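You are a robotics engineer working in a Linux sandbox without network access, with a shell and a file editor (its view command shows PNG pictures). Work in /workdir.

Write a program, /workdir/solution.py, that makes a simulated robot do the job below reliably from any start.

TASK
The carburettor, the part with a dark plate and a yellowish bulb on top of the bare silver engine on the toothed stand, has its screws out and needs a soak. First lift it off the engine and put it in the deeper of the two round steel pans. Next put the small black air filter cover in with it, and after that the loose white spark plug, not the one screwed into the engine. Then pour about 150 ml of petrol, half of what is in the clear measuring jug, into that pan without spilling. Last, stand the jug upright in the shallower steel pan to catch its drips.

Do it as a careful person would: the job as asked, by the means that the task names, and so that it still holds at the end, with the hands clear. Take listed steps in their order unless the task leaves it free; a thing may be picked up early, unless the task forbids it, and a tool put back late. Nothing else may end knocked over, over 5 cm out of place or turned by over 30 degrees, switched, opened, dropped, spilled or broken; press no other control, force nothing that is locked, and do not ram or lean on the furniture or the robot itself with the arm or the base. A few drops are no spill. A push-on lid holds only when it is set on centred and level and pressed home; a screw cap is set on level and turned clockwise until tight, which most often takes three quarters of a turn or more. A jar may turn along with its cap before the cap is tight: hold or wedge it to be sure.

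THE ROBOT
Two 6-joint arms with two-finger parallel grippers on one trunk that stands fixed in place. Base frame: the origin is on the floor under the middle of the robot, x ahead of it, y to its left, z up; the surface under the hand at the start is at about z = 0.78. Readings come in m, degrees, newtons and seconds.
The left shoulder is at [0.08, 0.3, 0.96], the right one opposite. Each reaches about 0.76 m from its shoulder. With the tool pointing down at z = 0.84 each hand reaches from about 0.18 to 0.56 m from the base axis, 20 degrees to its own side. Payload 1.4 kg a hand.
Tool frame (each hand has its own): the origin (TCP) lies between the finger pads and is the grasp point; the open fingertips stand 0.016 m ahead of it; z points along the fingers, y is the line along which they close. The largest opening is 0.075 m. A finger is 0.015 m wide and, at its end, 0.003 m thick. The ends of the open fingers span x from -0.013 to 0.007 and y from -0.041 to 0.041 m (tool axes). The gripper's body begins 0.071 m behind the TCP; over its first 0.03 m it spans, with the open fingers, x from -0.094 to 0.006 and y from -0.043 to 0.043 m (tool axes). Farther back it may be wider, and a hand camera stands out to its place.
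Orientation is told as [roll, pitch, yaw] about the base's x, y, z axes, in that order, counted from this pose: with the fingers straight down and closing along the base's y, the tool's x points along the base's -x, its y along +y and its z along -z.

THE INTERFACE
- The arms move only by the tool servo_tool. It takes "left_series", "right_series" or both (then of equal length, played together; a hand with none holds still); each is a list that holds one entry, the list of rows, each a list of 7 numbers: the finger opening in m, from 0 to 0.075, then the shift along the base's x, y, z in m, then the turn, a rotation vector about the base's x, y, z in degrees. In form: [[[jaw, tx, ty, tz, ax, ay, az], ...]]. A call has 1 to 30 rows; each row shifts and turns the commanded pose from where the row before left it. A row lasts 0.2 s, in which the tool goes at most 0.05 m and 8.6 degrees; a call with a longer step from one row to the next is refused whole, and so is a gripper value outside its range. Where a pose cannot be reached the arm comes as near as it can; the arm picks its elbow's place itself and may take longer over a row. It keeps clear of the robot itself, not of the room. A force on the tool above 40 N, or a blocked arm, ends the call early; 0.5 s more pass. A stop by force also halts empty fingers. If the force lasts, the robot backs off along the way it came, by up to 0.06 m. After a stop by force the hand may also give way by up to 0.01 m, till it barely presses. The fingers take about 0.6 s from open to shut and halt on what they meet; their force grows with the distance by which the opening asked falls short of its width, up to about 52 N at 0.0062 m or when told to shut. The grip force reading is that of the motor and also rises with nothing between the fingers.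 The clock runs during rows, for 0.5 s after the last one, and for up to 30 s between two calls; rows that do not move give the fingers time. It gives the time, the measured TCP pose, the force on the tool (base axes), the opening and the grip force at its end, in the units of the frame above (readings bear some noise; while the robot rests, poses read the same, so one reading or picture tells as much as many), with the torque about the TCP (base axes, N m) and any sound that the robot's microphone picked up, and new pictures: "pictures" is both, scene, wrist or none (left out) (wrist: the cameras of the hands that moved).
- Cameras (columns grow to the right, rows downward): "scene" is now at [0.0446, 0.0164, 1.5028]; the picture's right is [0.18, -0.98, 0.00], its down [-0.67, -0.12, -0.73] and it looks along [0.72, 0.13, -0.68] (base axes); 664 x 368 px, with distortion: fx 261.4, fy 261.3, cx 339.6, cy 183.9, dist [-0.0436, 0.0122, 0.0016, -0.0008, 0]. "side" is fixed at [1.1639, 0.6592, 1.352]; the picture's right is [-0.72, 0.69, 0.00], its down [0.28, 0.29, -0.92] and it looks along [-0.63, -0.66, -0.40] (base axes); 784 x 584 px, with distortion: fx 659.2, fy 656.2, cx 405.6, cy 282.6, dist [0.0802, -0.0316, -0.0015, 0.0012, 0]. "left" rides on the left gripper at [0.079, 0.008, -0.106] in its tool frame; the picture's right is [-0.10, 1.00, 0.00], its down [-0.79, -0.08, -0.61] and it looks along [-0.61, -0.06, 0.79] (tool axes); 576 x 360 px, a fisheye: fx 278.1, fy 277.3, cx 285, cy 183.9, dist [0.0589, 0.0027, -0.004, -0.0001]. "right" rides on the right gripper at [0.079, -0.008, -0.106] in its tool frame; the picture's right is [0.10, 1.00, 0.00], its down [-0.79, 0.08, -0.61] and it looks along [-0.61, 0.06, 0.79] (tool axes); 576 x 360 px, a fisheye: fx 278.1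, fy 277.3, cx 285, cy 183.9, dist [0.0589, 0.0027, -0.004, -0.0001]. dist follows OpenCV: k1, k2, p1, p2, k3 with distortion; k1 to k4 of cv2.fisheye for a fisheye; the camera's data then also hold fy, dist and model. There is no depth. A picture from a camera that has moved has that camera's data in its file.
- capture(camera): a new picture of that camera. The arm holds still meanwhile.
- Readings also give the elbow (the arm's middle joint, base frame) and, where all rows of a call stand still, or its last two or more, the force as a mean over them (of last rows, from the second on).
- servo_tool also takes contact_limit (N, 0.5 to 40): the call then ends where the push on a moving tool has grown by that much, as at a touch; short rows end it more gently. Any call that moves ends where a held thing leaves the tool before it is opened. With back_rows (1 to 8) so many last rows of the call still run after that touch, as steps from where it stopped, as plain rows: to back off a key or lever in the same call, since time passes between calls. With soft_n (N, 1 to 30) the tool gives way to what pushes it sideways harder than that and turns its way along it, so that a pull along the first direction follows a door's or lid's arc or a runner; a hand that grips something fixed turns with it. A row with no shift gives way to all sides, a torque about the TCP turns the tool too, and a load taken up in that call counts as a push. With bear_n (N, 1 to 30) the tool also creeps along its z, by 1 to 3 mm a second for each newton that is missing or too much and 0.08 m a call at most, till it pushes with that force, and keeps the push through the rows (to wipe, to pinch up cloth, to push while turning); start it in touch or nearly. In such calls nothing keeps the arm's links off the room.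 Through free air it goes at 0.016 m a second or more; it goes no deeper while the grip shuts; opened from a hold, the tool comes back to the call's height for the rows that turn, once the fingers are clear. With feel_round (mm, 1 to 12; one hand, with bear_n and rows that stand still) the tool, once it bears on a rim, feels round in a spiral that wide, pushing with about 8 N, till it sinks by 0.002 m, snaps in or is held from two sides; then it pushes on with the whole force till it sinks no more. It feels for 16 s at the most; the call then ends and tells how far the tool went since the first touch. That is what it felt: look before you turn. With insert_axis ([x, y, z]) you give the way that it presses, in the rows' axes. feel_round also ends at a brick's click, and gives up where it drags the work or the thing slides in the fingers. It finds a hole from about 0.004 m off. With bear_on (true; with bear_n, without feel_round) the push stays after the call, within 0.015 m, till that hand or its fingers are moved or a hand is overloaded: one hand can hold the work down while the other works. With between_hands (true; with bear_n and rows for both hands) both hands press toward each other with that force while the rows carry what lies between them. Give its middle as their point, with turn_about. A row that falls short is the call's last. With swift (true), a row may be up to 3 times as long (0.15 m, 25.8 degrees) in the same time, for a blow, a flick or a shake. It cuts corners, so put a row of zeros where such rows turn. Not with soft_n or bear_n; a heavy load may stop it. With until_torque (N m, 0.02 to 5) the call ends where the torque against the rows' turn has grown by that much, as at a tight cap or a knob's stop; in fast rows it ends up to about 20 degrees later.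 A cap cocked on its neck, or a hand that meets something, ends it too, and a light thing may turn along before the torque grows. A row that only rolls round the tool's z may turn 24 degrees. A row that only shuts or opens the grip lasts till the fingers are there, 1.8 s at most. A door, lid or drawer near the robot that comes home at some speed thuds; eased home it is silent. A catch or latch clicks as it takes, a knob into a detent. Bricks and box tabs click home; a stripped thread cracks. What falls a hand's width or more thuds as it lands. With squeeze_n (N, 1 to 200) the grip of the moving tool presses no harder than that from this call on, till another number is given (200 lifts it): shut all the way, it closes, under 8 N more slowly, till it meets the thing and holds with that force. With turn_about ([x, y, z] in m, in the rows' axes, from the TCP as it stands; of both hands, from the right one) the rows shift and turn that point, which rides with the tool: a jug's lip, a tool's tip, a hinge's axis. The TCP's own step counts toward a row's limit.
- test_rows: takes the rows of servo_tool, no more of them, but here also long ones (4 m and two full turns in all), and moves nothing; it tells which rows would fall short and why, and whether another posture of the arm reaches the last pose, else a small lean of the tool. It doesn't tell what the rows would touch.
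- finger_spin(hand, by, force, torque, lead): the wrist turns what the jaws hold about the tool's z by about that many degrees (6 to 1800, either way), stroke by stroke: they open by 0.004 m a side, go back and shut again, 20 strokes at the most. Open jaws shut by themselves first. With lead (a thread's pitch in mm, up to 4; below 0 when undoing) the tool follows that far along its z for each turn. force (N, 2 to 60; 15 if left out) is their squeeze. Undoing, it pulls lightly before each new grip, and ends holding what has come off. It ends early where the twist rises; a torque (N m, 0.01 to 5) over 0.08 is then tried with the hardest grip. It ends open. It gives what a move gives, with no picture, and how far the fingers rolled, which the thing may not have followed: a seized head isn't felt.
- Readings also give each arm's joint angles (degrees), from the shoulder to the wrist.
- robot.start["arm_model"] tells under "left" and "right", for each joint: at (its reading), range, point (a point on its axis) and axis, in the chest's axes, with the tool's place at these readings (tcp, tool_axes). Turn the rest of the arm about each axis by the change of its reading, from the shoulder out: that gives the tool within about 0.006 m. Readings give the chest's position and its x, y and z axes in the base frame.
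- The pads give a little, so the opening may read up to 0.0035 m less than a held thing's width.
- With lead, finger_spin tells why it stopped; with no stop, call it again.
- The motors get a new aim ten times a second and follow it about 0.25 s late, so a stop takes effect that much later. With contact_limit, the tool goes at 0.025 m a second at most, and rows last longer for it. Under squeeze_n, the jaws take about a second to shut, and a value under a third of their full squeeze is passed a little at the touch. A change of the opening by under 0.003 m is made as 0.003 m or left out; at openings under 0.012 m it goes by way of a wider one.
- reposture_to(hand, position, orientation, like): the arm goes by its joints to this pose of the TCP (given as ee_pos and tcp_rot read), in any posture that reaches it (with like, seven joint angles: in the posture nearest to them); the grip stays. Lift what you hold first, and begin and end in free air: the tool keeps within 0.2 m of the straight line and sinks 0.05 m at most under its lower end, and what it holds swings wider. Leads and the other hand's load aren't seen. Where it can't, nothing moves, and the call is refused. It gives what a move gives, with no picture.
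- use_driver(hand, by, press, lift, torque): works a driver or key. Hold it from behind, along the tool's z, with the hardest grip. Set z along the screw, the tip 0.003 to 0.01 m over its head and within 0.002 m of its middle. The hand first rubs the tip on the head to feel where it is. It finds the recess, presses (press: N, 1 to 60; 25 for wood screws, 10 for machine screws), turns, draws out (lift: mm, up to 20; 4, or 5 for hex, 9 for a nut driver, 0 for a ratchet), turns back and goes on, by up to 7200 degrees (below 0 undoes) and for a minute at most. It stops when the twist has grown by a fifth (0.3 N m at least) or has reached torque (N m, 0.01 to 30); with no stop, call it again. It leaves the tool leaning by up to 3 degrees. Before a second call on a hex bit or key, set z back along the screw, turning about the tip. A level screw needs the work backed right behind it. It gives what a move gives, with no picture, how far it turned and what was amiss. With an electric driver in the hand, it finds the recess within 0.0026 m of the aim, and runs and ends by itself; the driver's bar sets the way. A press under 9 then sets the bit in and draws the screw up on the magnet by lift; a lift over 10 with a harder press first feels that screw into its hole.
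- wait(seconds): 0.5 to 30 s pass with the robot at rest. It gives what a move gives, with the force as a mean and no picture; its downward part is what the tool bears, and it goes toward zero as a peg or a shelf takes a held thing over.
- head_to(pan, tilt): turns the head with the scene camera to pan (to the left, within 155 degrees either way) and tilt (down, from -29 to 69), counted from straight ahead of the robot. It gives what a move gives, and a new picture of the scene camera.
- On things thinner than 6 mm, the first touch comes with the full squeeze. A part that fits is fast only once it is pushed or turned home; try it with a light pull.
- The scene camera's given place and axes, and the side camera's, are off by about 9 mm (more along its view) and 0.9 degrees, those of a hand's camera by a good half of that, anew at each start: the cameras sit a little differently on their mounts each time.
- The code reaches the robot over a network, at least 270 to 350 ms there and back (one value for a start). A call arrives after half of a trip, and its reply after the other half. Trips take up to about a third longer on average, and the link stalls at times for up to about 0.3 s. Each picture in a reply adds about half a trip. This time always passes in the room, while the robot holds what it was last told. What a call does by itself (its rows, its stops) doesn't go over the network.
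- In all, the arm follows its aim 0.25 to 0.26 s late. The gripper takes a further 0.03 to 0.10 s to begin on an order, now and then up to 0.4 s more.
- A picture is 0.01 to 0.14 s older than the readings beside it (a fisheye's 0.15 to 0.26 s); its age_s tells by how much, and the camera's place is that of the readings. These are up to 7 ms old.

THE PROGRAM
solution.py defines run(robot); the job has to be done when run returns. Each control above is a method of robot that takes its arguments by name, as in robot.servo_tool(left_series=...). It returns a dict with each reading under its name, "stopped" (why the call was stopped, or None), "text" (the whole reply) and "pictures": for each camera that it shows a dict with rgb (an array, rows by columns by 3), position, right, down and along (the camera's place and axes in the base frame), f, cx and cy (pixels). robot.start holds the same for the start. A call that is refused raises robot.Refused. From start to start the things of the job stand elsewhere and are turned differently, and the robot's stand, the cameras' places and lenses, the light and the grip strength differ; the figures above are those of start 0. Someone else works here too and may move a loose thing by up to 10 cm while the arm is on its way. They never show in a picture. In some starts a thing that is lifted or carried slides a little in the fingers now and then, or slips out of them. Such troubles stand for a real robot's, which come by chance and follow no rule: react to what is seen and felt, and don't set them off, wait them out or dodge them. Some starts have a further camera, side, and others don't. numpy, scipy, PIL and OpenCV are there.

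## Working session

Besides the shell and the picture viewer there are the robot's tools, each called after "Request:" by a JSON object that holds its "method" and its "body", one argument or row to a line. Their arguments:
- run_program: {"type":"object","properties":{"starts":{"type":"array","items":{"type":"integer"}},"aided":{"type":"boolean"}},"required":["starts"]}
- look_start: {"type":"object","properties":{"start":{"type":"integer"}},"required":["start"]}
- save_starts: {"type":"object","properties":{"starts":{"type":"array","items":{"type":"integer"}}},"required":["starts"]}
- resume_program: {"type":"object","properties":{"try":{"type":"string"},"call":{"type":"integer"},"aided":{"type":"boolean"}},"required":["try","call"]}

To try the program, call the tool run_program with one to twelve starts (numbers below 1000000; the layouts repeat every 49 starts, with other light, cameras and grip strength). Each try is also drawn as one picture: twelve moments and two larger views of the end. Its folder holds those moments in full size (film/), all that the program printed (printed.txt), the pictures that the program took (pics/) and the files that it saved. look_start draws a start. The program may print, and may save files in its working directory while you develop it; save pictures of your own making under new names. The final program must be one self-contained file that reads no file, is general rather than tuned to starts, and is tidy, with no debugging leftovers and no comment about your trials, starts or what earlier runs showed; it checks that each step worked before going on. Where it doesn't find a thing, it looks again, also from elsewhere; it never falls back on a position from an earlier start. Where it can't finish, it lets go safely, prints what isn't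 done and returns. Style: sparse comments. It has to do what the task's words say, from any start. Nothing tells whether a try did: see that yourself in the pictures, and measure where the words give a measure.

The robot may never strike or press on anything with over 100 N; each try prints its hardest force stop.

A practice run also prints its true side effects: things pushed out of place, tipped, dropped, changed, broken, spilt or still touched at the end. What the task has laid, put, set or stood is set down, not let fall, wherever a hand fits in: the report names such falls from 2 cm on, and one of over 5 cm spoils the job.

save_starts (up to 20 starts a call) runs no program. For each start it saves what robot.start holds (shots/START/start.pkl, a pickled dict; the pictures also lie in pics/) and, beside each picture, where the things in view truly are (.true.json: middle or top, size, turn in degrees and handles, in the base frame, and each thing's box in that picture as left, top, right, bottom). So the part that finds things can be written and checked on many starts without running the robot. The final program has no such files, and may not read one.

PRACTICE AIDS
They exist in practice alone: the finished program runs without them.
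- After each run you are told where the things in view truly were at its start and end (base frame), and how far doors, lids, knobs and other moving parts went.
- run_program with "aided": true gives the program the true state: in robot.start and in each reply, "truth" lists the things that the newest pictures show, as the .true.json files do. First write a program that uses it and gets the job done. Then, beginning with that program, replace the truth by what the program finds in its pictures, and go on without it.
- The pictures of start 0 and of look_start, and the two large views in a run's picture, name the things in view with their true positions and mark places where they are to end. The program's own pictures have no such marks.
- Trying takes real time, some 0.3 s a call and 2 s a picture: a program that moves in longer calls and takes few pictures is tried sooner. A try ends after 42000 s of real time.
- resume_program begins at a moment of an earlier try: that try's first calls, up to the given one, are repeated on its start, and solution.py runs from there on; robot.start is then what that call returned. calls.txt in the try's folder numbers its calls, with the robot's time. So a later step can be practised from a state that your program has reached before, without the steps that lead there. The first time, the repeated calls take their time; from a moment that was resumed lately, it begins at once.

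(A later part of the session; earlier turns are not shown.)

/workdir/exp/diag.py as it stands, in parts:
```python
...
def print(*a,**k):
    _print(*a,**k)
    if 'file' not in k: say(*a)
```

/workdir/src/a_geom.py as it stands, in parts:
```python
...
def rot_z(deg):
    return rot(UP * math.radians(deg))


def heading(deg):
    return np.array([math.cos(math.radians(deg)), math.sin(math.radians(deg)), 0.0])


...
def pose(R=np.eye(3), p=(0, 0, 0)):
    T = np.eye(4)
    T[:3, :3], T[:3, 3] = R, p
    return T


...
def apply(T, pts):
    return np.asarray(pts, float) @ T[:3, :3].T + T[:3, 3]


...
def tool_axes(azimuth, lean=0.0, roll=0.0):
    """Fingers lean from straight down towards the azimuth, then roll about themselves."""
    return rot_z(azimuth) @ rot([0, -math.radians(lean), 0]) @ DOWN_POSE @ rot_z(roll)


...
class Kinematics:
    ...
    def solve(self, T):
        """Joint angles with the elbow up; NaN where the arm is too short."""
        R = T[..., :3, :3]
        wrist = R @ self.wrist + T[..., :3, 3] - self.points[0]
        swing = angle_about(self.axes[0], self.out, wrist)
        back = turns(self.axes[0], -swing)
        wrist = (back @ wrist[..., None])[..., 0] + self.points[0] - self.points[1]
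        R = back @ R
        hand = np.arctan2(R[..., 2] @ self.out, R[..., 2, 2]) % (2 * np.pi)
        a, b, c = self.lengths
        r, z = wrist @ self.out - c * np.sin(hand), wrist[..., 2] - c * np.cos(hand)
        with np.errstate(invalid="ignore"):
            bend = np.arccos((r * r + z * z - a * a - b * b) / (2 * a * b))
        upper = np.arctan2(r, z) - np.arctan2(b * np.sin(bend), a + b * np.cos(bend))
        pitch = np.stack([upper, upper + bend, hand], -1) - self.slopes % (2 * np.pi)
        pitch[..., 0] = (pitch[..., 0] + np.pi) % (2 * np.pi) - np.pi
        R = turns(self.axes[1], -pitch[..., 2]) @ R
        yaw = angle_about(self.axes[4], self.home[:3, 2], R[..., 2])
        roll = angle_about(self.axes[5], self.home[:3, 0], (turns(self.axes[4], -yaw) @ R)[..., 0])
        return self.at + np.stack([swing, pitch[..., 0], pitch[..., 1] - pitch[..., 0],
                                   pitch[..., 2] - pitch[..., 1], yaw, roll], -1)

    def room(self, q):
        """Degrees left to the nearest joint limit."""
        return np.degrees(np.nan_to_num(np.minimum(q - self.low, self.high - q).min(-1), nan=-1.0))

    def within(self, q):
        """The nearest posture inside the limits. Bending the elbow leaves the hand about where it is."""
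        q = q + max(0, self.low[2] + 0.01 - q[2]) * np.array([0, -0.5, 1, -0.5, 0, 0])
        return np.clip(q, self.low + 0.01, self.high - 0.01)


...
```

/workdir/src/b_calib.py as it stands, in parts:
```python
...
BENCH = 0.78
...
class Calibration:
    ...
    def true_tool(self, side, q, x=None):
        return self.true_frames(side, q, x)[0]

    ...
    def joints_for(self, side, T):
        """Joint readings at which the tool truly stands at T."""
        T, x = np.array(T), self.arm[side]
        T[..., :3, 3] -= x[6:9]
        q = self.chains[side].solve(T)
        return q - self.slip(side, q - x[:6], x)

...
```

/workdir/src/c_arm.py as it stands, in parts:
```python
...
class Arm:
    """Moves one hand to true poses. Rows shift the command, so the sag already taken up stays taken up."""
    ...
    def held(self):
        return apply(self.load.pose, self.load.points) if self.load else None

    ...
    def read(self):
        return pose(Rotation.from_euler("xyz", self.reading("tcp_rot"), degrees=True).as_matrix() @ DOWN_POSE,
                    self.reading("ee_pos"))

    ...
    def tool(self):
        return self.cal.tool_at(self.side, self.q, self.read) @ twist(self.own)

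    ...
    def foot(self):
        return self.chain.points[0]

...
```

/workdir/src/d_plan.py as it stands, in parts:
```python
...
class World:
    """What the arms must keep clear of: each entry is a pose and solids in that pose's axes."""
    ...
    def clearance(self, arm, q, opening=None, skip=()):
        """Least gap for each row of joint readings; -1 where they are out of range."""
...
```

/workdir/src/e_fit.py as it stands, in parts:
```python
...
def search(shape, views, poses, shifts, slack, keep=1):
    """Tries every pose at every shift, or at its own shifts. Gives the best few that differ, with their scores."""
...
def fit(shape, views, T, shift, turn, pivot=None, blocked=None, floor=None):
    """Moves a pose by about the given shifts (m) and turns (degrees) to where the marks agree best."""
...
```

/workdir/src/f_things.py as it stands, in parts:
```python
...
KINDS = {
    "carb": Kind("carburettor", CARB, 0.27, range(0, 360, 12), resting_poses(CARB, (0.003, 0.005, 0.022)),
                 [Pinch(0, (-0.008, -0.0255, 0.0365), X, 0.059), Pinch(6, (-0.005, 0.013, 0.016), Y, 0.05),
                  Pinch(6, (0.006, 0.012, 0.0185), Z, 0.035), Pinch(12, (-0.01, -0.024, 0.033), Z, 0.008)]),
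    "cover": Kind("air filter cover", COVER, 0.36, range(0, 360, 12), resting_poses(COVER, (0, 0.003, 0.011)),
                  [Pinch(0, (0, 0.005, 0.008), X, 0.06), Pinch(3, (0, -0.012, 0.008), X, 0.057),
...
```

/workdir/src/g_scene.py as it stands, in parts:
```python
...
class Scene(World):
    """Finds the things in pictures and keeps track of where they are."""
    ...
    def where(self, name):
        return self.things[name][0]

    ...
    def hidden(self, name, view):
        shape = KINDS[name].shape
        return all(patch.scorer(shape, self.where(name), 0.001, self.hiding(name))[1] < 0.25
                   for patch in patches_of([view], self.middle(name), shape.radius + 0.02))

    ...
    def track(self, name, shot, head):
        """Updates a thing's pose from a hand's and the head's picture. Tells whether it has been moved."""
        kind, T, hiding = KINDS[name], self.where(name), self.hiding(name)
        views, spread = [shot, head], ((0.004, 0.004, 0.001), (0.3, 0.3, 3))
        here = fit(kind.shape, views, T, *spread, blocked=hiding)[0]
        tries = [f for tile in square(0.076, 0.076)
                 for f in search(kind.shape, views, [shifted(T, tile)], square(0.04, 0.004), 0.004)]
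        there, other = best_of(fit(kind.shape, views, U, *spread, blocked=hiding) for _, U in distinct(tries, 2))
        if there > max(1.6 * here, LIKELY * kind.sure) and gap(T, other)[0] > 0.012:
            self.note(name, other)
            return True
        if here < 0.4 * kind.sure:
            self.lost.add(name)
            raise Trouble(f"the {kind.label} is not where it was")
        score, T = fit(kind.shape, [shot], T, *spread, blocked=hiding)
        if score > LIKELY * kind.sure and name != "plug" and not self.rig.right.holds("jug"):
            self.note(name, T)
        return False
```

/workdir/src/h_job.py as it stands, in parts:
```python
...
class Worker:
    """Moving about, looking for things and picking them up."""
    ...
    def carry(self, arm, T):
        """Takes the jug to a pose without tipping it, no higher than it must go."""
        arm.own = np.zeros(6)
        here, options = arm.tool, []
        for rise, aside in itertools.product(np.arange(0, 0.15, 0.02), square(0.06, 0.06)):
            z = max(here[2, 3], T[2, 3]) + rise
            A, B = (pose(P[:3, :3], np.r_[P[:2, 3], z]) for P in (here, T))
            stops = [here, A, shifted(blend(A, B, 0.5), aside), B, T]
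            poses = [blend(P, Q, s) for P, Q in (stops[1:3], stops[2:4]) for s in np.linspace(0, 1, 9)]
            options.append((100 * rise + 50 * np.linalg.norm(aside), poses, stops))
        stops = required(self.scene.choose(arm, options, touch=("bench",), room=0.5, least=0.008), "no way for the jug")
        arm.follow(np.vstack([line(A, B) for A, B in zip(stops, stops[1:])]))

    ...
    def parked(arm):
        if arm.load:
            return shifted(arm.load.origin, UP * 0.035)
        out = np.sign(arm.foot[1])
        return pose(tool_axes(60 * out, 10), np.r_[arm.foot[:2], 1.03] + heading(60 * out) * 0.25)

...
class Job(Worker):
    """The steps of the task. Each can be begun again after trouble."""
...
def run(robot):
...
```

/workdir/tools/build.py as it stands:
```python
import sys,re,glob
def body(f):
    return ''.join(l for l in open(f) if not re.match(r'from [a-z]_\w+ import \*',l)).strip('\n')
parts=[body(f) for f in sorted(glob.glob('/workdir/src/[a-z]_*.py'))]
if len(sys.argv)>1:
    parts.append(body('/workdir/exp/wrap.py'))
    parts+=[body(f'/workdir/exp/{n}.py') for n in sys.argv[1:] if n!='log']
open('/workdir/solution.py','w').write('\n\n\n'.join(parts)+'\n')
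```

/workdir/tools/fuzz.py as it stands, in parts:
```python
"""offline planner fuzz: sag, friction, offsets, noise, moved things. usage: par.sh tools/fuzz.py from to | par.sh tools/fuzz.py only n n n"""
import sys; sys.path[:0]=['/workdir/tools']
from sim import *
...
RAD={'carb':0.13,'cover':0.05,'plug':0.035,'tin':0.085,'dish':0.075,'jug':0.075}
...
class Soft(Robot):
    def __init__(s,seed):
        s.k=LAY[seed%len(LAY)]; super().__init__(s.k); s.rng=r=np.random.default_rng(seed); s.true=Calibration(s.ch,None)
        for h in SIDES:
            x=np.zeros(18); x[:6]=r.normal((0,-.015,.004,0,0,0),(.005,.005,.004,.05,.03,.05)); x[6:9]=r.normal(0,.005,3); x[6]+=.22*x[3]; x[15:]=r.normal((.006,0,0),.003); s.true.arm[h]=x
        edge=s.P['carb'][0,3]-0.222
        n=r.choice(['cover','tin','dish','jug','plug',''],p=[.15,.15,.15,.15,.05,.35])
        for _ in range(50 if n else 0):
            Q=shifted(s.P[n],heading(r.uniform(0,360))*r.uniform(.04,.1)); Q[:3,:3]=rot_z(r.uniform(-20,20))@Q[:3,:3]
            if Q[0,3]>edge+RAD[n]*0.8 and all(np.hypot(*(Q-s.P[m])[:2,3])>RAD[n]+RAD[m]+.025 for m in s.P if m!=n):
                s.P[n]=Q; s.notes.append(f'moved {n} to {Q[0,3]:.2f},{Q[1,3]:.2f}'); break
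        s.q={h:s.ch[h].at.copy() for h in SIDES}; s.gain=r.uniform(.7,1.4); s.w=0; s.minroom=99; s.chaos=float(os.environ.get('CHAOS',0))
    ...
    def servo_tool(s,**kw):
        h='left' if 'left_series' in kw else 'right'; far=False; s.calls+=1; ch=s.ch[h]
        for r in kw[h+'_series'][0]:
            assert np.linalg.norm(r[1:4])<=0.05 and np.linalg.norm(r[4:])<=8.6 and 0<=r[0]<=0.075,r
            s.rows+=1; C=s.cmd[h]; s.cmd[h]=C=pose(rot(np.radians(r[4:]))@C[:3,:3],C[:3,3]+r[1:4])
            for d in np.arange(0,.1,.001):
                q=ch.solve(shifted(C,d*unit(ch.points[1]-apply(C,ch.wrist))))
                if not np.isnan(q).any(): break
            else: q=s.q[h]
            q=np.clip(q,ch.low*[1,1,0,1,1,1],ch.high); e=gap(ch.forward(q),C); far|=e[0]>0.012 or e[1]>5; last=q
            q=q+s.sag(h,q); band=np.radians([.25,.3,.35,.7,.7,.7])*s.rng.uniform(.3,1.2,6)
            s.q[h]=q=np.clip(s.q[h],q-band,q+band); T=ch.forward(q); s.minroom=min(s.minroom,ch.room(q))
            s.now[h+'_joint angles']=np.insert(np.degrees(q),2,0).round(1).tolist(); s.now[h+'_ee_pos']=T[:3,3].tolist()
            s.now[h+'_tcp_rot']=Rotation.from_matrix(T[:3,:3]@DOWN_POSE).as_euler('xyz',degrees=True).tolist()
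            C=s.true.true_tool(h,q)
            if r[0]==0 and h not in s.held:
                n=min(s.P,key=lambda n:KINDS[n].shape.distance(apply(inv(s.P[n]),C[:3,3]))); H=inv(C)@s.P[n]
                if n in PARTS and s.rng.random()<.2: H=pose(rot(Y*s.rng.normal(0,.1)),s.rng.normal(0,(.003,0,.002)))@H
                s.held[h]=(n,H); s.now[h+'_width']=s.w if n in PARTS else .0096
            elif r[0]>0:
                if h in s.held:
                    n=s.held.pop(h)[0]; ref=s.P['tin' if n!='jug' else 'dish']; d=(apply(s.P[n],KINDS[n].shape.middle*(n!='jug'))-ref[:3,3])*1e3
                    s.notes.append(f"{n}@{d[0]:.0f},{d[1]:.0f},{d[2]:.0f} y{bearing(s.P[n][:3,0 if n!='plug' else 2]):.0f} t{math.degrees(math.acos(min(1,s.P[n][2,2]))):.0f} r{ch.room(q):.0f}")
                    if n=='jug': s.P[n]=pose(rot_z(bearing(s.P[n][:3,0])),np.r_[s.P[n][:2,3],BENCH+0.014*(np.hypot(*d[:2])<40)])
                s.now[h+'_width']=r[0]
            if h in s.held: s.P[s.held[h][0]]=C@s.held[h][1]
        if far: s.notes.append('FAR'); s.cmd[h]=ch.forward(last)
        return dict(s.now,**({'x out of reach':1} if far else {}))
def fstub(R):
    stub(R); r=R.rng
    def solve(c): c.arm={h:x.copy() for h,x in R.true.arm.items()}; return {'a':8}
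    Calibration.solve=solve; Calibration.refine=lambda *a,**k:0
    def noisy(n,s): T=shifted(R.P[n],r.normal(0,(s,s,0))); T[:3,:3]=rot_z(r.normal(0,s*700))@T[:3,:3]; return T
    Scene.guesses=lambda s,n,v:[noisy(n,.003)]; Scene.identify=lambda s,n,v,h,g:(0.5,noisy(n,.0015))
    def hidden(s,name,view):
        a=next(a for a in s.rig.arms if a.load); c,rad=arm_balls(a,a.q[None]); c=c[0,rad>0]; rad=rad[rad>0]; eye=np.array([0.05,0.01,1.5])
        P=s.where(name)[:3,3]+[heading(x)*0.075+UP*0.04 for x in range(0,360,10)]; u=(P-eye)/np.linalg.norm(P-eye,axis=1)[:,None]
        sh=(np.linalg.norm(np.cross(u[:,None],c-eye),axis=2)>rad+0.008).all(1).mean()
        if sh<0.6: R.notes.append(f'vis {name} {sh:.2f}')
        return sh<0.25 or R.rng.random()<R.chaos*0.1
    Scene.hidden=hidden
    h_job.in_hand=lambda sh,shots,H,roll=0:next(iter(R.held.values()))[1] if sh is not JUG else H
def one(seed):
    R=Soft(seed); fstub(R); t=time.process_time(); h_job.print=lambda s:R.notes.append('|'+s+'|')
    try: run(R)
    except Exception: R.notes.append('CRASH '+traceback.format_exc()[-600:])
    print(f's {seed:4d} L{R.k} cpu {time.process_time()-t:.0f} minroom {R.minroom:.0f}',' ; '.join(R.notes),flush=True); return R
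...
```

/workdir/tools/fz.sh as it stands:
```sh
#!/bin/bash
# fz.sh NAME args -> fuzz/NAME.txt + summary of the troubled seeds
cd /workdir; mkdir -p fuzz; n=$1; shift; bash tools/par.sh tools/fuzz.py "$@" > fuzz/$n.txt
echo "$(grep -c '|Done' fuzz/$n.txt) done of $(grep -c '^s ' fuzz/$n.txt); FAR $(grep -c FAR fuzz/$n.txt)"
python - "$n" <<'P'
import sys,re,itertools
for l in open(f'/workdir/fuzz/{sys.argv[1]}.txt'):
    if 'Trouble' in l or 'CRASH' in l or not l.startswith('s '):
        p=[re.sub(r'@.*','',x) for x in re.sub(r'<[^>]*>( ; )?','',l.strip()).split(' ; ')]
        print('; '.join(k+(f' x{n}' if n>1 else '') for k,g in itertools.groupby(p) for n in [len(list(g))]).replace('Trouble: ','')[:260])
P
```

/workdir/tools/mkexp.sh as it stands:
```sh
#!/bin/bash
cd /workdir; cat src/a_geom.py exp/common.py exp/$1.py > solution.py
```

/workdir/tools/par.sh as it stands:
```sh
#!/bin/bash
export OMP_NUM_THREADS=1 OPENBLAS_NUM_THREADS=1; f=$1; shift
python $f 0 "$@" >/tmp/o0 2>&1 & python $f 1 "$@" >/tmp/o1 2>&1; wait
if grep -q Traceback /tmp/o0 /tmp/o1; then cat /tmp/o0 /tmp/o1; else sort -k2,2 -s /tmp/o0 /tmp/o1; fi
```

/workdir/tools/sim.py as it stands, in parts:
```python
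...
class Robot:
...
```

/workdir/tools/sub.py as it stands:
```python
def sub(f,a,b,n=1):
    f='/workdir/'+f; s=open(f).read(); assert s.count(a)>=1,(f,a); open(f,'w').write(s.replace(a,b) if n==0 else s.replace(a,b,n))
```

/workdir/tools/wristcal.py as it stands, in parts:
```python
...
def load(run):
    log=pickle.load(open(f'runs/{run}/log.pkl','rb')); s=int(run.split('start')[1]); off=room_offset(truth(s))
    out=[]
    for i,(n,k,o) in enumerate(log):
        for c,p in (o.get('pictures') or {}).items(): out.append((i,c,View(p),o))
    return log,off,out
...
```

```bash
cd /workdir && cat > /tmp/e.py <<'E'
import sys; sys.path[:0]=['/workdir/tools']
from sub import sub
sub('src/g_scene.py','''        here = fit(kind.shape, views, T, *spread, blocked=hiding)[0]
''','''        if all(self.hidden(name, view) for view in views):
            return False
        here = fit(kind.shape, views, T, *spread, blocked=hiding)[0]
''')
sub('src/g_scene.py','max(1.6 * here,','max(1.35 * here,')
sub('tools/fuzz.py','''            if h in s.held: s.P[s.held[h][0]]=C@s.held[h][1]
''','''            if h in s.held: s.P[s.held[h][0]]=C@s.held[h][1]
            stop=s.rng.random()<s.chaos/2500 and s.rows>500 and 'force'
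            if h in s.held and r[1] and s.held[h][0]!='jug' and s.rng.random()<s.chaos/400:
                n=s.held.pop(h)[0]; s.now[h+'_width']=0.0; s.dropped=h; stop='left '+n; K=KINDS[n]; edge=s.edge
                for k in range(500):
                    p=np.r_[s.P[n][:2,3]+s.rng.normal(0,.03+k*.0005,2),BENCH]
                    if p[0]>edge+.03 and np.hypot(*(p[:2]-s.eng))>.14 and all(np.hypot(*(p-s.P[m][:3,3])[:2])>.04+(.04 if m=='carb' else RAD[m]) for m in s.P if m!=n): break
                s.P[n]=pose(rot_z(s.rng.uniform(0,360)),p)@K.rests[s.rng.integers(len(K.rests))*(s.rng.random()<.7)]; stop+=f' {p[0]:.2f},{p[1]:.2f} t{math.degrees(math.acos(np.clip(s.P[n][2,2],-1,1))):.0f}'
            if stop: s.cmd[h]=T.copy(); return dict(s.now,stopped=stop)
''')
sub('tools/fuzz.py',"if r[0]==0 and h not in s.held:","if r[0]>0 and s.dropped==h: s.dropped=None\n            if r[0]==0 and h not in s.held and s.dropped!=h:")
sub('tools/fuzz.py',"edge=s.P['carb'][0,3]-0.222","s.edge=edge=s.P['carb'][0,3]-0.222; s.eng=s.P['carb'][:2,3].copy(); s.dropped=None")
sub('tools/fuzz.py',"def one(seed):","""_ch=Worker.check_hold
Worker.check_hold=lambda s,a,v:_ch(s,a,v) or s.rig.robot.rng.random()<0.2*s.rig.robot.chaos
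def one(seed):""")
sub('tools/fuzz.py',"    Scene.hidden=hidden","""    Scene.hidden=hidden; R.vol=300
    def petrol(shots,H,e): return 0.5,R.vol
    h_job.petrol_in=petrol""")
sub('tools/fuzz.py',"            stop=s.rng.random()","            s.vol=min(s.vol,max(0,150+15.5*(69.1-math.degrees(math.acos(min(1,s.P['jug'][2,2]))))))\n            stop=s.rng.random()")
sub('tools/fz.sh',"if 'Trouble' in l or","if re.search(r'Trouble: (?!force|left )',l) or")
E
python /tmp/e.py; time CHAOS=1 bash tools/fz.sh b 100 136
```

```text
30 done of 36; FAR 0
s  105 L9 cpu 18 minroom 5 moved dish to 0.73,-0.18; |left carb 0.36,-0.25 t0|; |force| x2; |no way to grip the carburettor| x3; |Not done (no way to grip the carburettor): put the carburettor in the deep pan; put the air filter cover in the deep pan; put the 
s  113 L17 cpu 16 minroom 2 moved tin to 0.38,-0.07; carb; |left cover 0.56,0.42 t138|; |no way to grip the air filter cover| x5; |Not done (no way to grip the air filter cover): put the air filter cover in the deep pan; put the spark plug in the deep pan; pou
s  116 L20 cpu 28 minroom 1 moved cover to 0.60,0.39; |left carb 0.44,-0.01 t103|; |force| x3; carb; |left cover 0.48,-0.22 t138|; |force|; cover; |the air filter cover has not stayed in the deep pan|; |force|; cover; |the air filter cover has not stayed in th
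s  118 L23 cpu 38 minroom 0 moved plug to 0.28,0.24; |left carb 0.51,-0.06 t90|; vis tin 0.53; carb; cover; |the air filter cover has not stayed in the deep pan|; cover; |the air filter cover has not stayed in the deep pan|; cover; |the air filter cover has no
s  123 L28 cpu 12 minroom 7 moved tin to 0.60,-0.12; vis tin 0.58; carb; |force|; |no way to reach into the deep pan| x5; |Not done (no way to reach into the deep pan): put the air filter cover in the deep pan; put the spark plug in the deep pan; pour the petr
s  132 L37 cpu 42 minroom 2 |left carb 0.32,-0.25 t82|; vis tin 0.53 x2; carb; |left cover 0.54,-0.03 t90|; |left cover 0.39,-0.27 t0|; |force|; vis tin 0.47 x2; cover; |the air filter cover has not stayed in the deep pan|; |force|; cover; |the air filter cove
real	8m54.845s
user	16m2.227s
sys	0m4.592s
```

```bash
cd /workdir && grep -E "^s +(116|118|132|123) " fuzz/b.txt | sed 's/Trouble: //g;s/the air filter cover has not stayed in the deep pan/NS/g' | cut -c1-640; cat > /tmp/f1.py <<'E'
import sys,os; os.environ['CHAOS']='1'; sys.path[:0]=['/workdir/tools']
from fuzz import *
_c=World.choose
def ch(s,arm,options,opening=None,touch=(),room=4,least=0.002):
    o=_c(s,arm,options,opening,touch,room,least); who=sys._getframe(1).f_code.co_name
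    if o is None and who in('pinch_for','berth') and (who,arm.side) not in seen:
        seen.add((who,arm.side)); print(who,arm.side,len(options),{n:s.where(n)[:3,3] for n in('tin','engine','jug','carb','cover')})
        n=sys._getframe(1).f_locals['name']; print(s.where(n)[:3,:3].T.round(2).tolist())
        if options:
            q=arm.cal.joints_for(arm.side,[p for _,p,_ in options]); r=arm.chain.room(q).min(1); print(' reach',(r>room).sum(),r.max())
            W=[]
            for k in np.nonzero(r>room)[0][:400]:
                c={n:s.clearance(arm,q[k],opening,set(s.things)-{n}).min() for n in s.things}; w=min(c,key=c.get); W.append((round(c[w]*1e3),w))
            print(' ',sorted(W)[::-1][:8])
    return o
World.choose=ch
for seed in map(int,sys.argv[1:]):
    seen=set(); sys.stdout.write(f'--{seed}\n'); import io,contextlib; R=Soft(seed); fstub(R); h_job.print=lambda s:None; run(R)
E
python /tmp/f1.py 105 113 123; sed -n '/^COVER/,/^PLUG/p;/^def resting_poses/,/^Pinch/p' src/f_things.py; python - <<'E'
import sys; sys.path[:0]=['/workdir/src']
from h_job import *
for n in('carb','cover'): print(n,[(r[2,:3].round(2).tolist(),round(apply(r,KINDS[n].shape.middle)[2],3)) for r in KINDS[n].rests])
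E
```

```text
s  116 L20 cpu 28 minroom 1 moved cover to 0.60,0.39 ; <carb p0 lean45 roll0 off0> ; |left carb 0.44,-0.01 t103| ; |force| ; |force| ; |force| ; <carb p6 lean40 roll13 off0> ; carb@5,-1,49 y-45 t102 r46 ; <cover p0 lean50 roll0 off10> ; |left cover 0.48,-0.22 t138| ; |force| ; <cover p0 lean45 roll32 off10> ; cover@10,-10,113 y10 t179 r28 ; |NS| ; <cover p0 lean30 roll-1 off0> ; |force| ; cover@4,-3,105 y-50 t180 r56 ; |NS| ; <cover p0 lean30 roll0 off0> ; cover@5,-3,105 y-50 t180 r55 ; |NS| ; |Not done (NS): put the air filter cover in the deep pan; put the spark plug in the deep pan; pour the petrol; stand the jug in the shallow p
s  118 L23 cpu 38 minroom 0 moved plug to 0.28,0.24 ; <carb p0 lean40 roll0 off0> ; |left carb 0.51,-0.06 t90| ; <carb p6 lean40 roll-0 off10> ; vis tin 0.53 ; carb@5,7,39 y-48 t104 r51 ; <cover p0 lean30 roll0 off0> ; cover@3,-7,91 y0 t0 r39 ; |NS| ; <cover p0 lean30 roll0 off0> ; cover@4,-9,93 y0 t0 r43 ; |NS| ; <cover p0 lean30 roll-0 off0> ; cover@3,-5,93 y-0 t1 r46 ; |NS| ; <cover p0 lean30 roll1 off0> ; cover@2,-5,92 y-0 t0 r46 ; |NS| ; <cover p0 lean30 roll-0 off0> ; cover@3,-7,92 y-0 t0 r44 ; |NS| ; <cover p0 lean30 roll-0 off0> ; cover@7,-6,93 y0 t0 r44 ; |NS| ; |Not done (NS): put the air filter cover in the deep pan; put 
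s  123 L28 cpu 12 minroom 7 moved tin to 0.60,-0.12 ; <carb p0 lean55 roll0 off0> ; vis tin 0.58 ; carb@-7,-5,28 y-130 t0 r31 ; |force| ; <cover p0 lean50 roll0 off0> ; |no way to reach into the deep pan| ; |no way to reach into the deep pan| ; |no way to reach into the deep pan| ; |no way to reach into the deep pan| ; |no way to reach into the deep pan| ; |Not done (no way to reach into the deep pan): put the air filter cover in the deep pan; put the spark plug in the deep pan; pour the petrol; stand the jug in the shallow pan| ; cover@-60,642,13 y-55 t0 r71
s  132 L37 cpu 42 minroom 2 <carb p0 lean40 roll0 off0> ; |left carb 0.32,-0.25 t82| ; <carb p6 lean40 roll-3 off5> ; vis tin 0.53 ; vis tin 0.53 ; carb@-1,10,37 y-28 t103 r26 ; <cover p0 lean30 roll0 off0> ; |left cover 0.54,-0.03 t90| ; <cover p0 lean35 roll0 off10> ; |left cover 0.39,-0.27 t0| ; <cover p15 lean40 roll0 off10> ; |force| ; vis tin 0.47 ; vis tin 0.47 ; cover@9,-5,90 y40 t0 r43 ; |NS| ; |force| ; <cover p0 lean30 roll0 off0> ; cover@7,-3,91 y180 t0 r34 ; |NS| ; |Not done (NS): put the air filter cover in the deep pan; put the spark plug in the deep pan; pour the petrol; stand the jug in the shallow pan|
--105
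pinch_for right 2884 {'tin': array([ 0.417, -0.138,  0.78 ]), 'engine': array([0.511, 0.166, 0.78 ]), 'jug': array([ 0.522, -0.402,  0.78 ]), 'carb': array([ 0.362, -0.253,  0.78 ]), 'cover': array([0.393, 0.402, 0.78 ])}
[[-0.51, -0.86, 0.0], [0.86, -0.51, 0.0], [0.0, 0.0, 1.0]]
 reach 1504 49.53559378243477
  [(-2, 'tin'), (-2, 'carb'), (-2, 'carb'), (-3, 'tin'), (-3, 'tin'), (-3, 'carb'), (-3, 'carb'), (-3, 'carb')]
pinch_for left 2884 {'tin': array([ 0.417, -0.138,  0.78 ]), 'engine': array([0.511, 0.166, 0.78 ]), 'jug': array([ 0.522, -0.402,  0.78 ]), 'carb': array([ 0.362, -0.253,  0.78 ]), 'cover': array([0.393, 0.402, 0.78 ])}
[[-0.51, -0.86, 0.0], [0.86, -0.51, 0.0], [0.0, 0.0, 1.0]]
 reach 119 55.549310443501525
  [(-2, 'carb'), (-3, 'carb'), (-3, 'carb'), (-4, 'tin'), (-5, 'tin'), (-5, 'tin'), (-5, 'tin'), (-5, 'tin')]
--113
pinch_for left 160 {'tin': array([ 0.383, -0.076,  0.78 ]), 'engine': array([0.51 , 0.165, 0.78 ]), 'jug': array([ 0.383, -0.377,  0.78 ]), 'carb': array([ 0.372, -0.075,  0.787]), 'cover': array([0.566, 0.413, 0.811])}
[[-0.48, 0.56, 0.68], [0.76, 0.65, 0.0], [-0.44, 0.52, -0.74]]
 reach 4 37.609948433802025
  [(-39, 'engine'), (-46, 'engine'), (-47, 'engine'), (-55, 'engine')]
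pinch_for right 160 {'tin': array([ 0.383, -0.076,  0.78 ]), 'engine': array([0.51 , 0.165, 0.78 ]), 'jug': array([ 0.383, -0.377,  0.78 ]), 'carb': array([ 0.372, -0.075,  0.787]), 'cover': array([0.566, 0.413, 0.811])}
[[-0.48, 0.56, 0.68], [0.76, 0.65, 0.0], [-0.44, 0.52, -0.74]]
 reach 0 -57.29577951308232
  []
--123
berth left 18 {'tin': array([ 0.606, -0.122,  0.78 ]), 'engine': array([0.557, 0.215, 0.78 ]), 'jug': array([ 0.514, -0.387,  0.78 ]), 'carb': array([ 0.599, -0.128,  0.789]), 'cover': array([0.543, 0.518, 0.78 ])}
[[0.57, -0.82, 0.0], [0.82, 0.57, 0.0], [0.0, 0.0, 1.0]]
 reach 0 -2.7429404586546817
  []
COVER = Shape([(("prism", FLANGE, (0, 0.0136)), DARK),
               (("box", (-0.017, -0.027, 0.0106), (0.017, 0.0372, 0.0266)), DARK)],
              [(ring(0.005, 0.0285, (0, -0.0185)), {EDGE: 1.2, LIGHT: -1.2})])
PLUG = Shape([(("drum", 0.0018, (-0.024, -0.013)), {EDGE: 0.5}),
def resting_poses(shape, centre):
    """The ways in which a shape with this centre of mass can lie, the most upright first."""
    planes = ConvexHull(shape.hull).equations
    heights = -planes @ np.r_[centre, 1]
    feet = centre + planes[:, :3] * heights[:, None]
    stable = (feet @ planes[:, :3].T + planes[:, 3]).max(1) < 0.003
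    rests = []
    for k in np.argsort(heights):
        up = -planes[k, :3]
        if stable[k] and all(up @ T[2, :3] < 0.94 for T in rests):
            R = np.eye(3) if up[2] > 0.999 else facing(up).T
            rests.append(pose(R, np.r_[-(R @ shape.middle)[:2], -planes[k, 3]]))
    return sorted(rests, key=lambda T: -T[2, 2])


Kind = namedtuple("Kind", "label shape sure yaws rests pinches opening", defaults=([np.eye(4)], (), JAW))
Pinch = namedtuple("Pinch", "cost point axis width")
carb [([0.0, 0.0, 1.0], np.float64(0.018)), ([-0.0, 0.39, 0.92], np.float64(0.018)), ([0.36, 0.36, 0.86], np.float64(0.023)), ([0.75, 0.0, 0.66], np.float64(0.025)), ([-0.76, 0.05, 0.64], np.float64(0.034)), ([-0.46, 0.68, 0.57], np.float64(0.026)), ([0.84, -0.48, 0.27], np.float64(0.036)), ([-0.88, 0.45, 0.15], np.float64(0.03)), ([0.68, -0.73, 0.01], np.float64(0.037)), ([0.0, -1.0, 0.0], np.float64(0.051)), ([-0.97, -0.26, -0.01], np.float64(0.045)), ([-0.38, 0.9, -0.22], np.float64(0.043)), ([-0.91, 0.34, -0.23], np.float64(0.032)), ([0.48, 0.85, -0.23], np.float64(0.053)), ([0.35, -0.87, -0.35], np.float64(0.046)), ([0.0, -0.89, -0.45], np.float64(0.048)), ([-0.0, -0.0, -1.0], np.float64(0.018))]
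cover [([0.0, 0.0, 1.0], np.float64(0.013)), ([0.98, 0.2, 0.0], np.float64(0.027)), ([-0.98, 0.2, 0.0], np.float64(0.027)), ([-0.0, 1.0, -0.0], np.float64(0.042)), ([-0.0, -0.97, -0.26], np.float64(0.04)), ([-0.9, 0.18, -0.39], np.float64(0.025)), ([0.9, 0.18, -0.39], np.float64(0.025)), ([0.68, -0.0, -0.74], np.float64(0.021)), ([-0.68, 0.0, -0.74], np.float64(0.021)), ([0.0, 0.0, -1.0], np.float64(0.013))]
```

```bash
cd /workdir && cat > /tmp/dr.py <<'E'
import glob,re
for f in sorted(glob.glob('/workdir/runs/0[12]*/diag.txt')):
    L=open(f).read().split('\n'); o=[]
    for n in('carb','cover'):
        held=False
        for l in L:
            if f'in_hand {n}' in l or f'track {n}' in l: held=True
            if f'identify {n}' in l and held and (m:=re.search(r'tilt (\d+)/(\d+)',l)):
                if o[-1:]!=[f'{n}:{m[2]}']: o.append(f'{n}:{m[2]}')
    if any(x!='cover:0' for x in o):
        aft=[re.sub(r'.*after (\w+).*tilt \d+/(\d+)$',r'\1>\2',l) for l in L if ' after c' in l]; rel=[l.split('release ')[1] for l in L if 'release cover' in l]
        print(f[14:-9],*o,'|',*aft,*rel[-1:],'DONE' if any('Done;' in l for l in L) else '')
E
python /tmp/dr.py
```

```text
018_start18 carb:180 cover:0 cover:39 | carb>180 cover>39 cover [ 23. -11.  57.] DONE
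018_start19 carb:180 | 
018_start20 carb:0 | 
018_start24 carb:0 cover:0 | cover>0 cover [ 6. 15. 55.] 
018_start26 carb:28 | 
018_start28 carb:37 carb:36 | 
018_start29 cover:180 | carb>0 cover>172 cover [-11.  11.  56.] DONE
019_start19 carb:180 | 
019_start20 carb:0 | carb>0 cover>0 cover [-15.  18.  56.] DONE
019_start26 carb:0 | carb>0 cover>0 cover [-18.  10.  54.] DONE
020_start50 carb:0 | 
020_start52 carb:180 cover:0 cover:33 | carb>180 cover>33 cover [ -3. -15.  54.] DONE
020_start53 carb:180 cover:0 | cover>0 cover [-17. -21.  53.] DONE
020_start56 carb:33 | 
020_start57 carb:180 cover:0 | carb>180 cover>38 cover [ 6.  7. 55.] DONE
020_start60 carb:163 carb:164 cover:0 cover:31 | carb>180 cover>31 cover [ 7. -1. 58.] DONE
020_start73 carb:0 cover:180 | carb>0 cover>180 cover [-13.   4.  53.] DONE
023_start104 cover:16 | carb>0 cover>16 cover [-16.   9.  54.] DONE
023_start113 cover:180 | carb>0 
023_start115 cover:0 cover:132 | carb>0 DONE
023_start116 carb:0 | 
023_start119 carb:69 carb:68 | 
023_start127 carb:28 cover:0 cover:17 cover:4 | carb>0 cover>4 cover [-8. 10. 59.] DONE
024_start228 carb:0 cover:4 | carb>0 cover>4 cover [-23.  23.  72.] DONE
025_start249 carb:0 | 
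025_start269 carb:0 carb:19 cover:0 | carb>0 cover>0 cover [-15.   6.  54.] DONE
026_start299 cover:10 | carb>0 cover>10 cover [-18.   3.  57.] DONE
```

```bash
cd /workdir && cat > /tmp/e.py <<'E'
import sys; sys.path[:0]=['/workdir/tools']
from sub import sub
sub('tools/fuzz.py',"K.rests[s.rng.integers(len(K.rests))*(s.rng.random()<.7)]","K.rests[s.rng.choice([0,0,1,2,-1,-1] if n=='carb' else [0,-1])]")
sub('tools/fz.sh',"p=[re.sub(r'@.*','',x) for x in","p=[re.sub(r'@.*|(?<=Not done).*','',x) for x in")
sub('tools/fz.sh',"re.sub(r'<[^>]*>( ; )?'","re.sub(r'(<[^>]*>|vis \\w+ [\\d.]+)( ; )?|air filter '")
E
python /tmp/e.py; (bash tools/fz.sh c 200 488 > fuzz/c.sum; CHAOS=1 bash tools/fz.sh d 500 692 > fuzz/d.sum; echo finished)
```

```text
Still running in the background as job /tmp/bash_jobs.1000/9686b16e5188 (pid 6242).
```

```bash
sleep 575; cat /tmp/o0 /tmp/o1 | wc -l
```

```text
177
```

```bash
sleep 575
```

```text
(no output)
```

```bash
sleep 575
```

```text
(no output)
```

```bash
sleep 300; cat /workdir/fuzz/c.sum
```

```text
285 done of 288; FAR 1
s  267 L28 cpu 13 minroom 6 moved tin to 0.60,-0.16; carb; |no way to reach into the deep pan| x6; |Not done; cover
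s  411 L28 cpu 18 minroom 4 moved dish to 0.85,-0.03; carb; cover; plug; |the shallow pan is out of reach| x4; |Not done; jug
s  459 L28 cpu 19 minroom 4 moved dish to 0.79,0.03; carb; cover; plug; |no way for the jug| x4; |Not done; jug
```

```bash
cd /workdir; pgrep -fa fuzz.py; cat /tmp/o0 /tmp/o1 | wc -l; cat fuzz/d.sum; grep -o "vis [a-z]* 0\.[0-9]" fuzz/c.txt | sort | uniq -c; grep -o "minroom -[0-9]*" fuzz/c.txt | sort | uniq -c; grep FAR fuzz/c.txt | cut -c1-400
```

```text
6629 bash tools/par.sh tools/fuzz.py 500 692
45
      1 vis tin 0.2
      9 vis tin 0.3
     12 vis tin 0.4
     96 vis tin 0.5
      4 minroom -1
      2 minroom -10
      1 minroom -2
      1 minroom -3
      2 minroom -4
      1 minroom -6
      1 minroom -7
      1 minroom -9
s  391 L7 cpu 18 minroom -10 <carb p0 lean40 roll0 off0> ; carb@-17,3,25 y-150 t0 r54 ; <cover p0 lean35 roll0 off0> ; vis tin 0.47 ; cover@-20,2,58 y-140 t0 r34 ; <plug p0 lean35 roll-0 off0> ; vis tin 0.56 ; plug@43,13,27 y36 t101 r25 ; FAR ; jug@-206,-120,-8 y-146 t2 r44 ; jug@2,-2,15 y-74 t4 r47 ; |Done; poured about 147 of 300 ml.|
```

```bash
cd /workdir; cat > /tmp/f2.py <<'E'
import sys,os; sys.path[:0]=['/workdir/tools']
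from fuzz import *
_s=Arm.send
def send(s,rows,**k):
    o=_s(s,rows,**k); r=s.chain.room(s.q)
    if r<0 or not o or s.rig.robot.minroom<0:
        st=[f.name for f in traceback.extract_stack()[4:-1]]; j=np.minimum(s.q-s.chain.low,s.chain.high-s.q).argmin()
        print(seed,s.side,f'{r:.0f} min {s.rig.robot.minroom:.0f} j{j}',o,'>'.join(st[-5:])); s.rig.robot.minroom=9
    return o
Arm.send=send
for seed in map(int,sys.argv[1:]):
    R=Soft(seed); fstub(R); h_job.print=lambda s:None; run(R)
E
OMP_NUM_THREADS=1 python /tmp/f2.py $(grep "minroom -" fuzz/c.txt | awk '{print $2}') | cut -c1-120 | head -50
```

```text
247 left -1 min -1 j2 True transfer>lies_in_tin>look_at>reach>play
278 left -2 min -2 j2 True <genexpr>>lower_into>go>reach>play
295 left -4 min -4 j2 True transfer>lies_in_tin>look_at>reach>play
307 left -1 min -1 j2 True <genexpr>>lower_into>go>reach>play
336 right -1 min -1 j2 True seek>inspect>look_at>reach>play
370 right -9 min -9 j2 True hold_jug>turn_jug>follow>play
370 right -2 min -2 j2 True turn_jug>set_down>withdraw>follow>play
374 left -6 min -6 j2 True <genexpr>>lower_into>go>reach>play
387 left -3 min -3 j2 True <genexpr>>lower_into>go>reach>play
390 right -7 min -7 j2 True lower_into>go>carry>follow>play
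390 right 2 min -3 j2 True lower_into>settle
391 left -10 min -10 j2 False transfer>lies_in_tin>look_at>reach>play
410 right -10 min -10 j2 True hold_jug>turn_jug>follow>play
422 left -1 min -1 j2 True <genexpr>>lower_into>go>reach>play
436 left -4 min -4 j2 True <genexpr>>lower_into>go>reach>play
```

```bash
sleep 575
```

```text
(no output)
```

```bash
sleep 575
```

```text
(no output)
```

```bash
sleep 575
```

```text
(no output)
```

```bash
for i in $(seq 57); do pgrep -f fuzz.py >/dev/null || break; sleep 10; done; cat /tmp/o0 /tmp/o1 | wc -l; cat /workdir/fuzz/d.sum
```

```text
192
184 done of 192; FAR 1
s  507 L28 cpu 19 minroom 4 moved cover to 0.62,0.47; carb; cover; plug; |force|; |out of reach| x3; |Not done; |out of reach|; jug
s  527 L48 cpu 16 minroom 2 moved tin to 0.32,-0.22; carb; |left cover 0.27,0.10 t0|; |left cover 0.33,-0.02 t0|; |left cover 0.36,-0.04 t0|; |no free way for the arm| x3; |Not done; |no free way for the arm| x3
s  568 L41 cpu 20 minroom 6 moved jug to 0.49,-0.47; |left carb 0.53,0.07 t180|; |no way to grip the carburettor| x5; |Not done
s  599 L24 cpu 25 minroom 4 moved tin to 0.38,-0.21; |left carb 0.60,0.12 t180|; |no way to grip the carburettor|; carb; cover; plug; jug; |Done; poured about 158 of 300 ml.|
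s  610 L35 cpu 24 minroom 4 moved tin to 0.43,-0.11; carb; cover; |force|; |left plug 0.54,-0.04 t90|; |no way to grip the spark plug| x5; |Not done
s  633 L9 cpu 14 minroom 4 moved jug to 0.51,-0.45; |left carb 0.64,0.25 t0|; |no way to grip the carburettor| x5; |Not done
s  641 L17 cpu 16 minroom 0 moved jug to 0.39,-0.33; |left carb 0.59,0.02 t31|; |no way to grip the carburettor| x2; |force|; |no way to grip the carburettor| x2; |Not done
s  643 L19 cpu 38 minroom -10 moved cover to 0.38,0.51; |left carb 0.56,0.32 t31|; carb; cover; |the cover has not stayed in the deep pan|; cover; |the cover has not stayed in the deep pan|; |force|; cover; |the cover has not stayed in the deep pan|; |left cov
s  661 L38 cpu 13 minroom 4 |left carb 0.69,0.04 t0|; |no way to grip the carburettor| x5; |Not done
```

```bash
cd /workdir; cat > /tmp/f3.py <<'E'
import sys,os; os.environ['CHAOS']='1'; sys.path[:0]=['/workdir/tools']
from fuzz import *
_r=World.route
def rt(s,arm,goal,margin=0.03):
    o=_r(s,arm,goal,margin)
    if o is None:
        print(arm.side,margin,[f.name for f in traceback.extract_stack()[4:-1]],np.degrees(arm.q),np.degrees(goal),arm.tool[:3,3],arm.load and arm.load.name)
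        for q in(arm.q,goal): print('  ',round(arm.chain.room(q)),{n:round(s.clearance(arm,q,None,set(s.things)-{n})[0]*1e3) for n in s.things})
        if margin<0.01: pickle.dump((s.things,arm.q,goal,arm.jaw),open('/tmp/st.pkl','wb')); sys.exit()
    return o
World.route=rt
R=Soft(int(sys.argv[1])); fstub(R); run(R)
E
(python /tmp/f3.py 527 2>&1 | tail -5 > /tmp/a1 &) ; python /tmp/f1.py 610 641 661 568 | cut -c1-260; cat /tmp/a1; grep "^s  643" fuzz/d.txt | cut -c1-330
```

```text
--610
pinch_for right 1086 {'tin': array([ 0.432, -0.116,  0.78 ]), 'engine': array([0.508, 0.114, 0.78 ]), 'jug': array([ 0.549, -0.476,  0.78 ]), 'carb': array([ 0.424, -0.116,  0.785]), 'cover': array([ 0.418, -0.113,  0.824])}
[[0.0, -0.0, -1.0], [0.86, 0.52, 0.0], [0.52, -0.86, 0.0]]
 reach 150 50.99755752020933
  [(2, 'tin'), (-1, 'tin'), (-1, 'tin'), (-2, 'tin'), (-4, 'tin'), (-4, 'tin'), (-4, 'tin'), (-5, 'tin')]
pinch_for left 1086 {'tin': array([ 0.432, -0.116,  0.78 ]), 'engine': array([0.508, 0.114, 0.78 ]), 'jug': array([ 0.549, -0.476,  0.78 ]), 'carb': array([ 0.424, -0.116,  0.785]), 'cover': array([ 0.418, -0.113,  0.824])}
[[0.0, -0.0, -1.0], [0.86, 0.52, 0.0], [0.52, -0.86, 0.0]]
 reach 157 62.53157518000251
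  [(-5, 'engine'), (-8, 'tin'), (-8, 'tin'), (-9, 'tin'), (-9, 'tin'), (-9, 'engine'), (-10, 'tin'), (-10, 'engine')]
--641
pinch_for left 2520 {'tin': array([ 0.482, -0.073,  0.78 ]), 'engine': array([0.51 , 0.166, 0.78 ]), 'jug': array([ 0.385, -0.333,  0.78 ]), 'carb': array([0.602, 0.018, 0.787]), 'cover': array([0.483, 0.344, 0.78 ])}
[[0.26, -0.9, 0.36], [0.85, 0.39, 0.36], [-0.47, 0.21, 0.86]]
 reach 585 64.2659919808047
  [(-7, 'tin'), (-7, 'tin'), (-9, 'tin'), (-9, 'tin'), (-9, 'tin'), (-9, 'tin'), (-9, 'engine'), (-9, 'engine')]
pinch_for right 2520 {'tin': array([ 0.482, -0.073,  0.78 ]), 'engine': array([0.51 , 0.166, 0.78 ]), 'jug': array([ 0.385, -0.333,  0.78 ]), 'carb': array([0.602, 0.018, 0.787]), 'cover': array([0.483, 0.344, 0.78 ])}
[[0.26, -0.9, 0.36], [0.85, 0.39, 0.36], [-0.47, 0.21, 0.86]]
 reach 72 57.72471768527167
  [(-8, 'carb'), (-9, 'engine'), (-10, 'tin'), (-11, 'tin'), (-12, 'tin'), (-12, 'engine'), (-13, 'tin'), (-13, 'tin')]
--661
pinch_for left 2884 {'tin': array([ 0.412, -0.141,  0.78 ]), 'engine': array([0.559, 0.113, 0.78 ]), 'jug': array([ 0.413, -0.377,  0.78 ]), 'carb': array([0.685, 0.031, 0.78 ]), 'cover': array([0.491, 0.419, 0.78 ])}
[[0.11, 0.99, 0.0], [-0.99, 0.11, 0.0], [0.0, 0.0, 1.0]]
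 reach 0 0.8597819201748113
  []
pinch_for right 2884 {'tin': array([ 0.412, -0.141,  0.78 ]), 'engine': array([0.559, 0.113, 0.78 ]), 'jug': array([ 0.413, -0.377,  0.78 ]), 'carb': array([0.685, 0.031, 0.78 ]), 'cover': array([0.491, 0.419, 0.78 ])}
[[0.11, 0.99, 0.0], [-0.99, 0.11, 0.0], [0.0, 0.0, 1.0]]
 reach 0 -15.129187833558593
  []
--568
pinch_for left 1750 {'tin': array([ 0.435, -0.013,  0.78 ]), 'engine': array([0.508, 0.214, 0.78 ]), 'jug': array([ 0.49 , -0.464,  0.78 ]), 'carb': array([0.53 , 0.074, 0.817]), 'cover': array([0.527, 0.423, 0.78 ])}
[[-0.87, -0.49, 0.0], [-0.49, 0.87, 0.0], [0.0, 0.0, -1.0]]
 reach 440 66.8593663101058
  [(-3, 'carb'), (-5, 'engine'), (-6, 'tin'), (-6, 'engine'), (-7, 'tin'), (-7, 'tin'), (-7, 'tin'), (-7, 'tin')]
pinch_for right 1750 {'tin': array([ 0.435, -0.013,  0.78 ]), 'engine': array([0.508, 0.214, 0.78 ]), 'jug': array([ 0.49 , -0.464,  0.78 ]), 'carb': array([0.53 , 0.074, 0.817]), 'cover': array([0.527, 0.423, 0.78 ])}
[[-0.87, -0.49, 0.0], [-0.49, 0.87, 0.0], [0.0, 0.0, -1.0]]
 reach 120 52.126453881355175
  [(-4, 'carb'), (-4, 'carb'), (-6, 'engine'), (-7, 'tin'), (-7, 'tin'), (-7, 'tin'), (-7, 'tin'), (-7, 'tin')]
   41 {'bench': 56, 'trunk': 132, 'engine': 55, 'carb': 73, 'cover': 29, 'plug': 245, 'tin': 67, 'dish': 210, 'jug': 159}
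   0 {'bench': -1000, 'trunk': -1000, 'engine': -1000, 'carb': -1000, 'cover': -1000, 'plug': -1000, 'tin': -1000, 'dish': -1000, 'jug': -1000}
right 0.006 ['transfer', 'pick', 'find', 'seek', 'park', 'go', 'reach'] [ 38.3  25.8 101.2  46.9  72.2 -54.7] [-53.002   0.051  90.898  88.202  93.143   2.328] [ 0.327 -0.044  0.852] None
   41 {'bench': 56, 'trunk': 132, 'engine': 55, 'carb': 73, 'cover': 29, 'plug': 245, 'tin': 67, 'dish': 210, 'jug': 159}
   0 {'bench': -1000, 'trunk': -1000, 'engine': -1000, 'carb': -1000, 'cover': -1000, 'plug': -1000, 'tin': -1000, 'dish': -1000, 'jug': -1000}
s  643 L19 cpu 38 minroom -10 moved cover to 0.38,0.51 ; <carb p0 lean40 roll0 off0> ; |Trouble: left carb 0.56,0.32 t31| ; <carb p0 lean-25 roll-21 off0> ; vis tin 0.53 ; carb@8,-9,33 y129 t55 r23 ; <cover p0 lean35 roll0 off0> ; vis tin 0.28 ; vis tin 0.28 ; cover@-4,-7,94 y60 t12 r43 ; |Trouble: the air filter cover has not s
```

```bash
cd /workdir && cat > /tmp/pk.py <<'E'
import sys; sys.argv=['x']; sys.path[:0]=['/workdir/tools']
from fuzz import *
R=Robot(1); j=Job(R); a=j.rig.right
for lean in (10,14,18,22,26):
    q=a.chain.solve(pose(tool_axes(-60,lean),np.r_[a.foot[:2],1.03]+heading(-60)*0.25)); print(lean,np.degrees(q),a.chain.room(q).round(),j.scene.clearance(a,q))
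print(np.degrees(Soft(527).true.arm['right'][:6]))
E
python /tmp/pk.py
```

```text
10 [-60.016  -3.343  95.509  77.849  89.999  -0.012] 10.0 [0.143]
14 [-60.017  -7.011  98.935  74.092  89.998  -0.013] 14.0 [0.137]
18 [-60.018 -10.696 102.401  70.311  89.997  -0.013] 18.0 [0.127]
22 [-60.019 -14.394 105.901  66.508  89.995  -0.014] 21.0 [0.117]
26 [-60.02  -18.103 109.432  62.687  89.994  -0.014] 25.0 [0.108]
[-0.034 -1.281  0.266 -8.315 -1.938  4.532]
```

```bash
cd /workdir && cat > /tmp/e.py <<'E'
import sys; sys.path[:0]=['/workdir/tools']
from sub import sub
sub('src/h_job.py','tool_axes(60 * out, 10)','tool_axes(60 * out, 17)')
sub('src/a_geom.py','''        with np.errstate(invalid="ignore"):
            bend = np.arccos((r * r + z * z - a * a - b * b) / (2 * a * b))
''','''        cosine = (r * r + z * z - a * a - b * b) / (2 * a * b)
        bend = np.where(cosine < 1.04, np.arccos(np.clip(cosine, -1, 1)), np.nan)
''')
sub('src/a_geom.py','NaN where the arm is too short.','NaN where the arm is more than a few millimetres too short.')
sub('src/a_geom.py','self.low[2] + 0.01 - q[2]','self.low[2] + 0.03 - q[2]')
sub('src/a_geom.py','self.low + 0.01, self.high - 0.01','self.low + 0.03, self.high - 0.03')
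sub('src/h_job.py','''        here, options = arm.tool, []
''','''        here, options = self.cal.true_tool(arm.side, arm.chain.within(arm.q)), []
''')
E
python /tmp/e.py; grep -n "isnan\|\.solve(" src/*.py; CHAOS=1 bash tools/fz.sh e only 507 527 555 603 651 699
```

```text
src/b_calib.py:125:        q = self.chains[side].solve(T)
src/c_arm.py:107:        if np.isnan(path).any():
src/d_plan.py:114:        q = arm.chain.solve(np.array([pose(tool_axes(s, lean), arm.foot * (1, 1, 0) + heading(s) * r + UP * z)
src/h_job.py:81:            q = arm.chain.solve(np.array(raised))
src/h_job.py:83:            arm.play(np.vstack([np.linspace(arm.q, q, 6)[1:], np.linspace(q, arm.chain.solve(self.parked(arm)), 14)]))
src/h_job.py:104:        if min(cal.solve().values()) < 3:
5 done of 6; FAR 0
s  699 L28 cpu 23 minroom 3 moved dish to 0.85,-0.00; |force|; carb; cover; plug; |the shallow pan is out of reach| x4; |Not done; jug
```

```bash
cd /workdir && bash tools/fz.sh f 700 724 && python tools/build.py && awk 'length>120' solution.py && python tools/unused.py; cp solution.py old/solution_029.py
```

```text
24 done of 24; FAR 0
```

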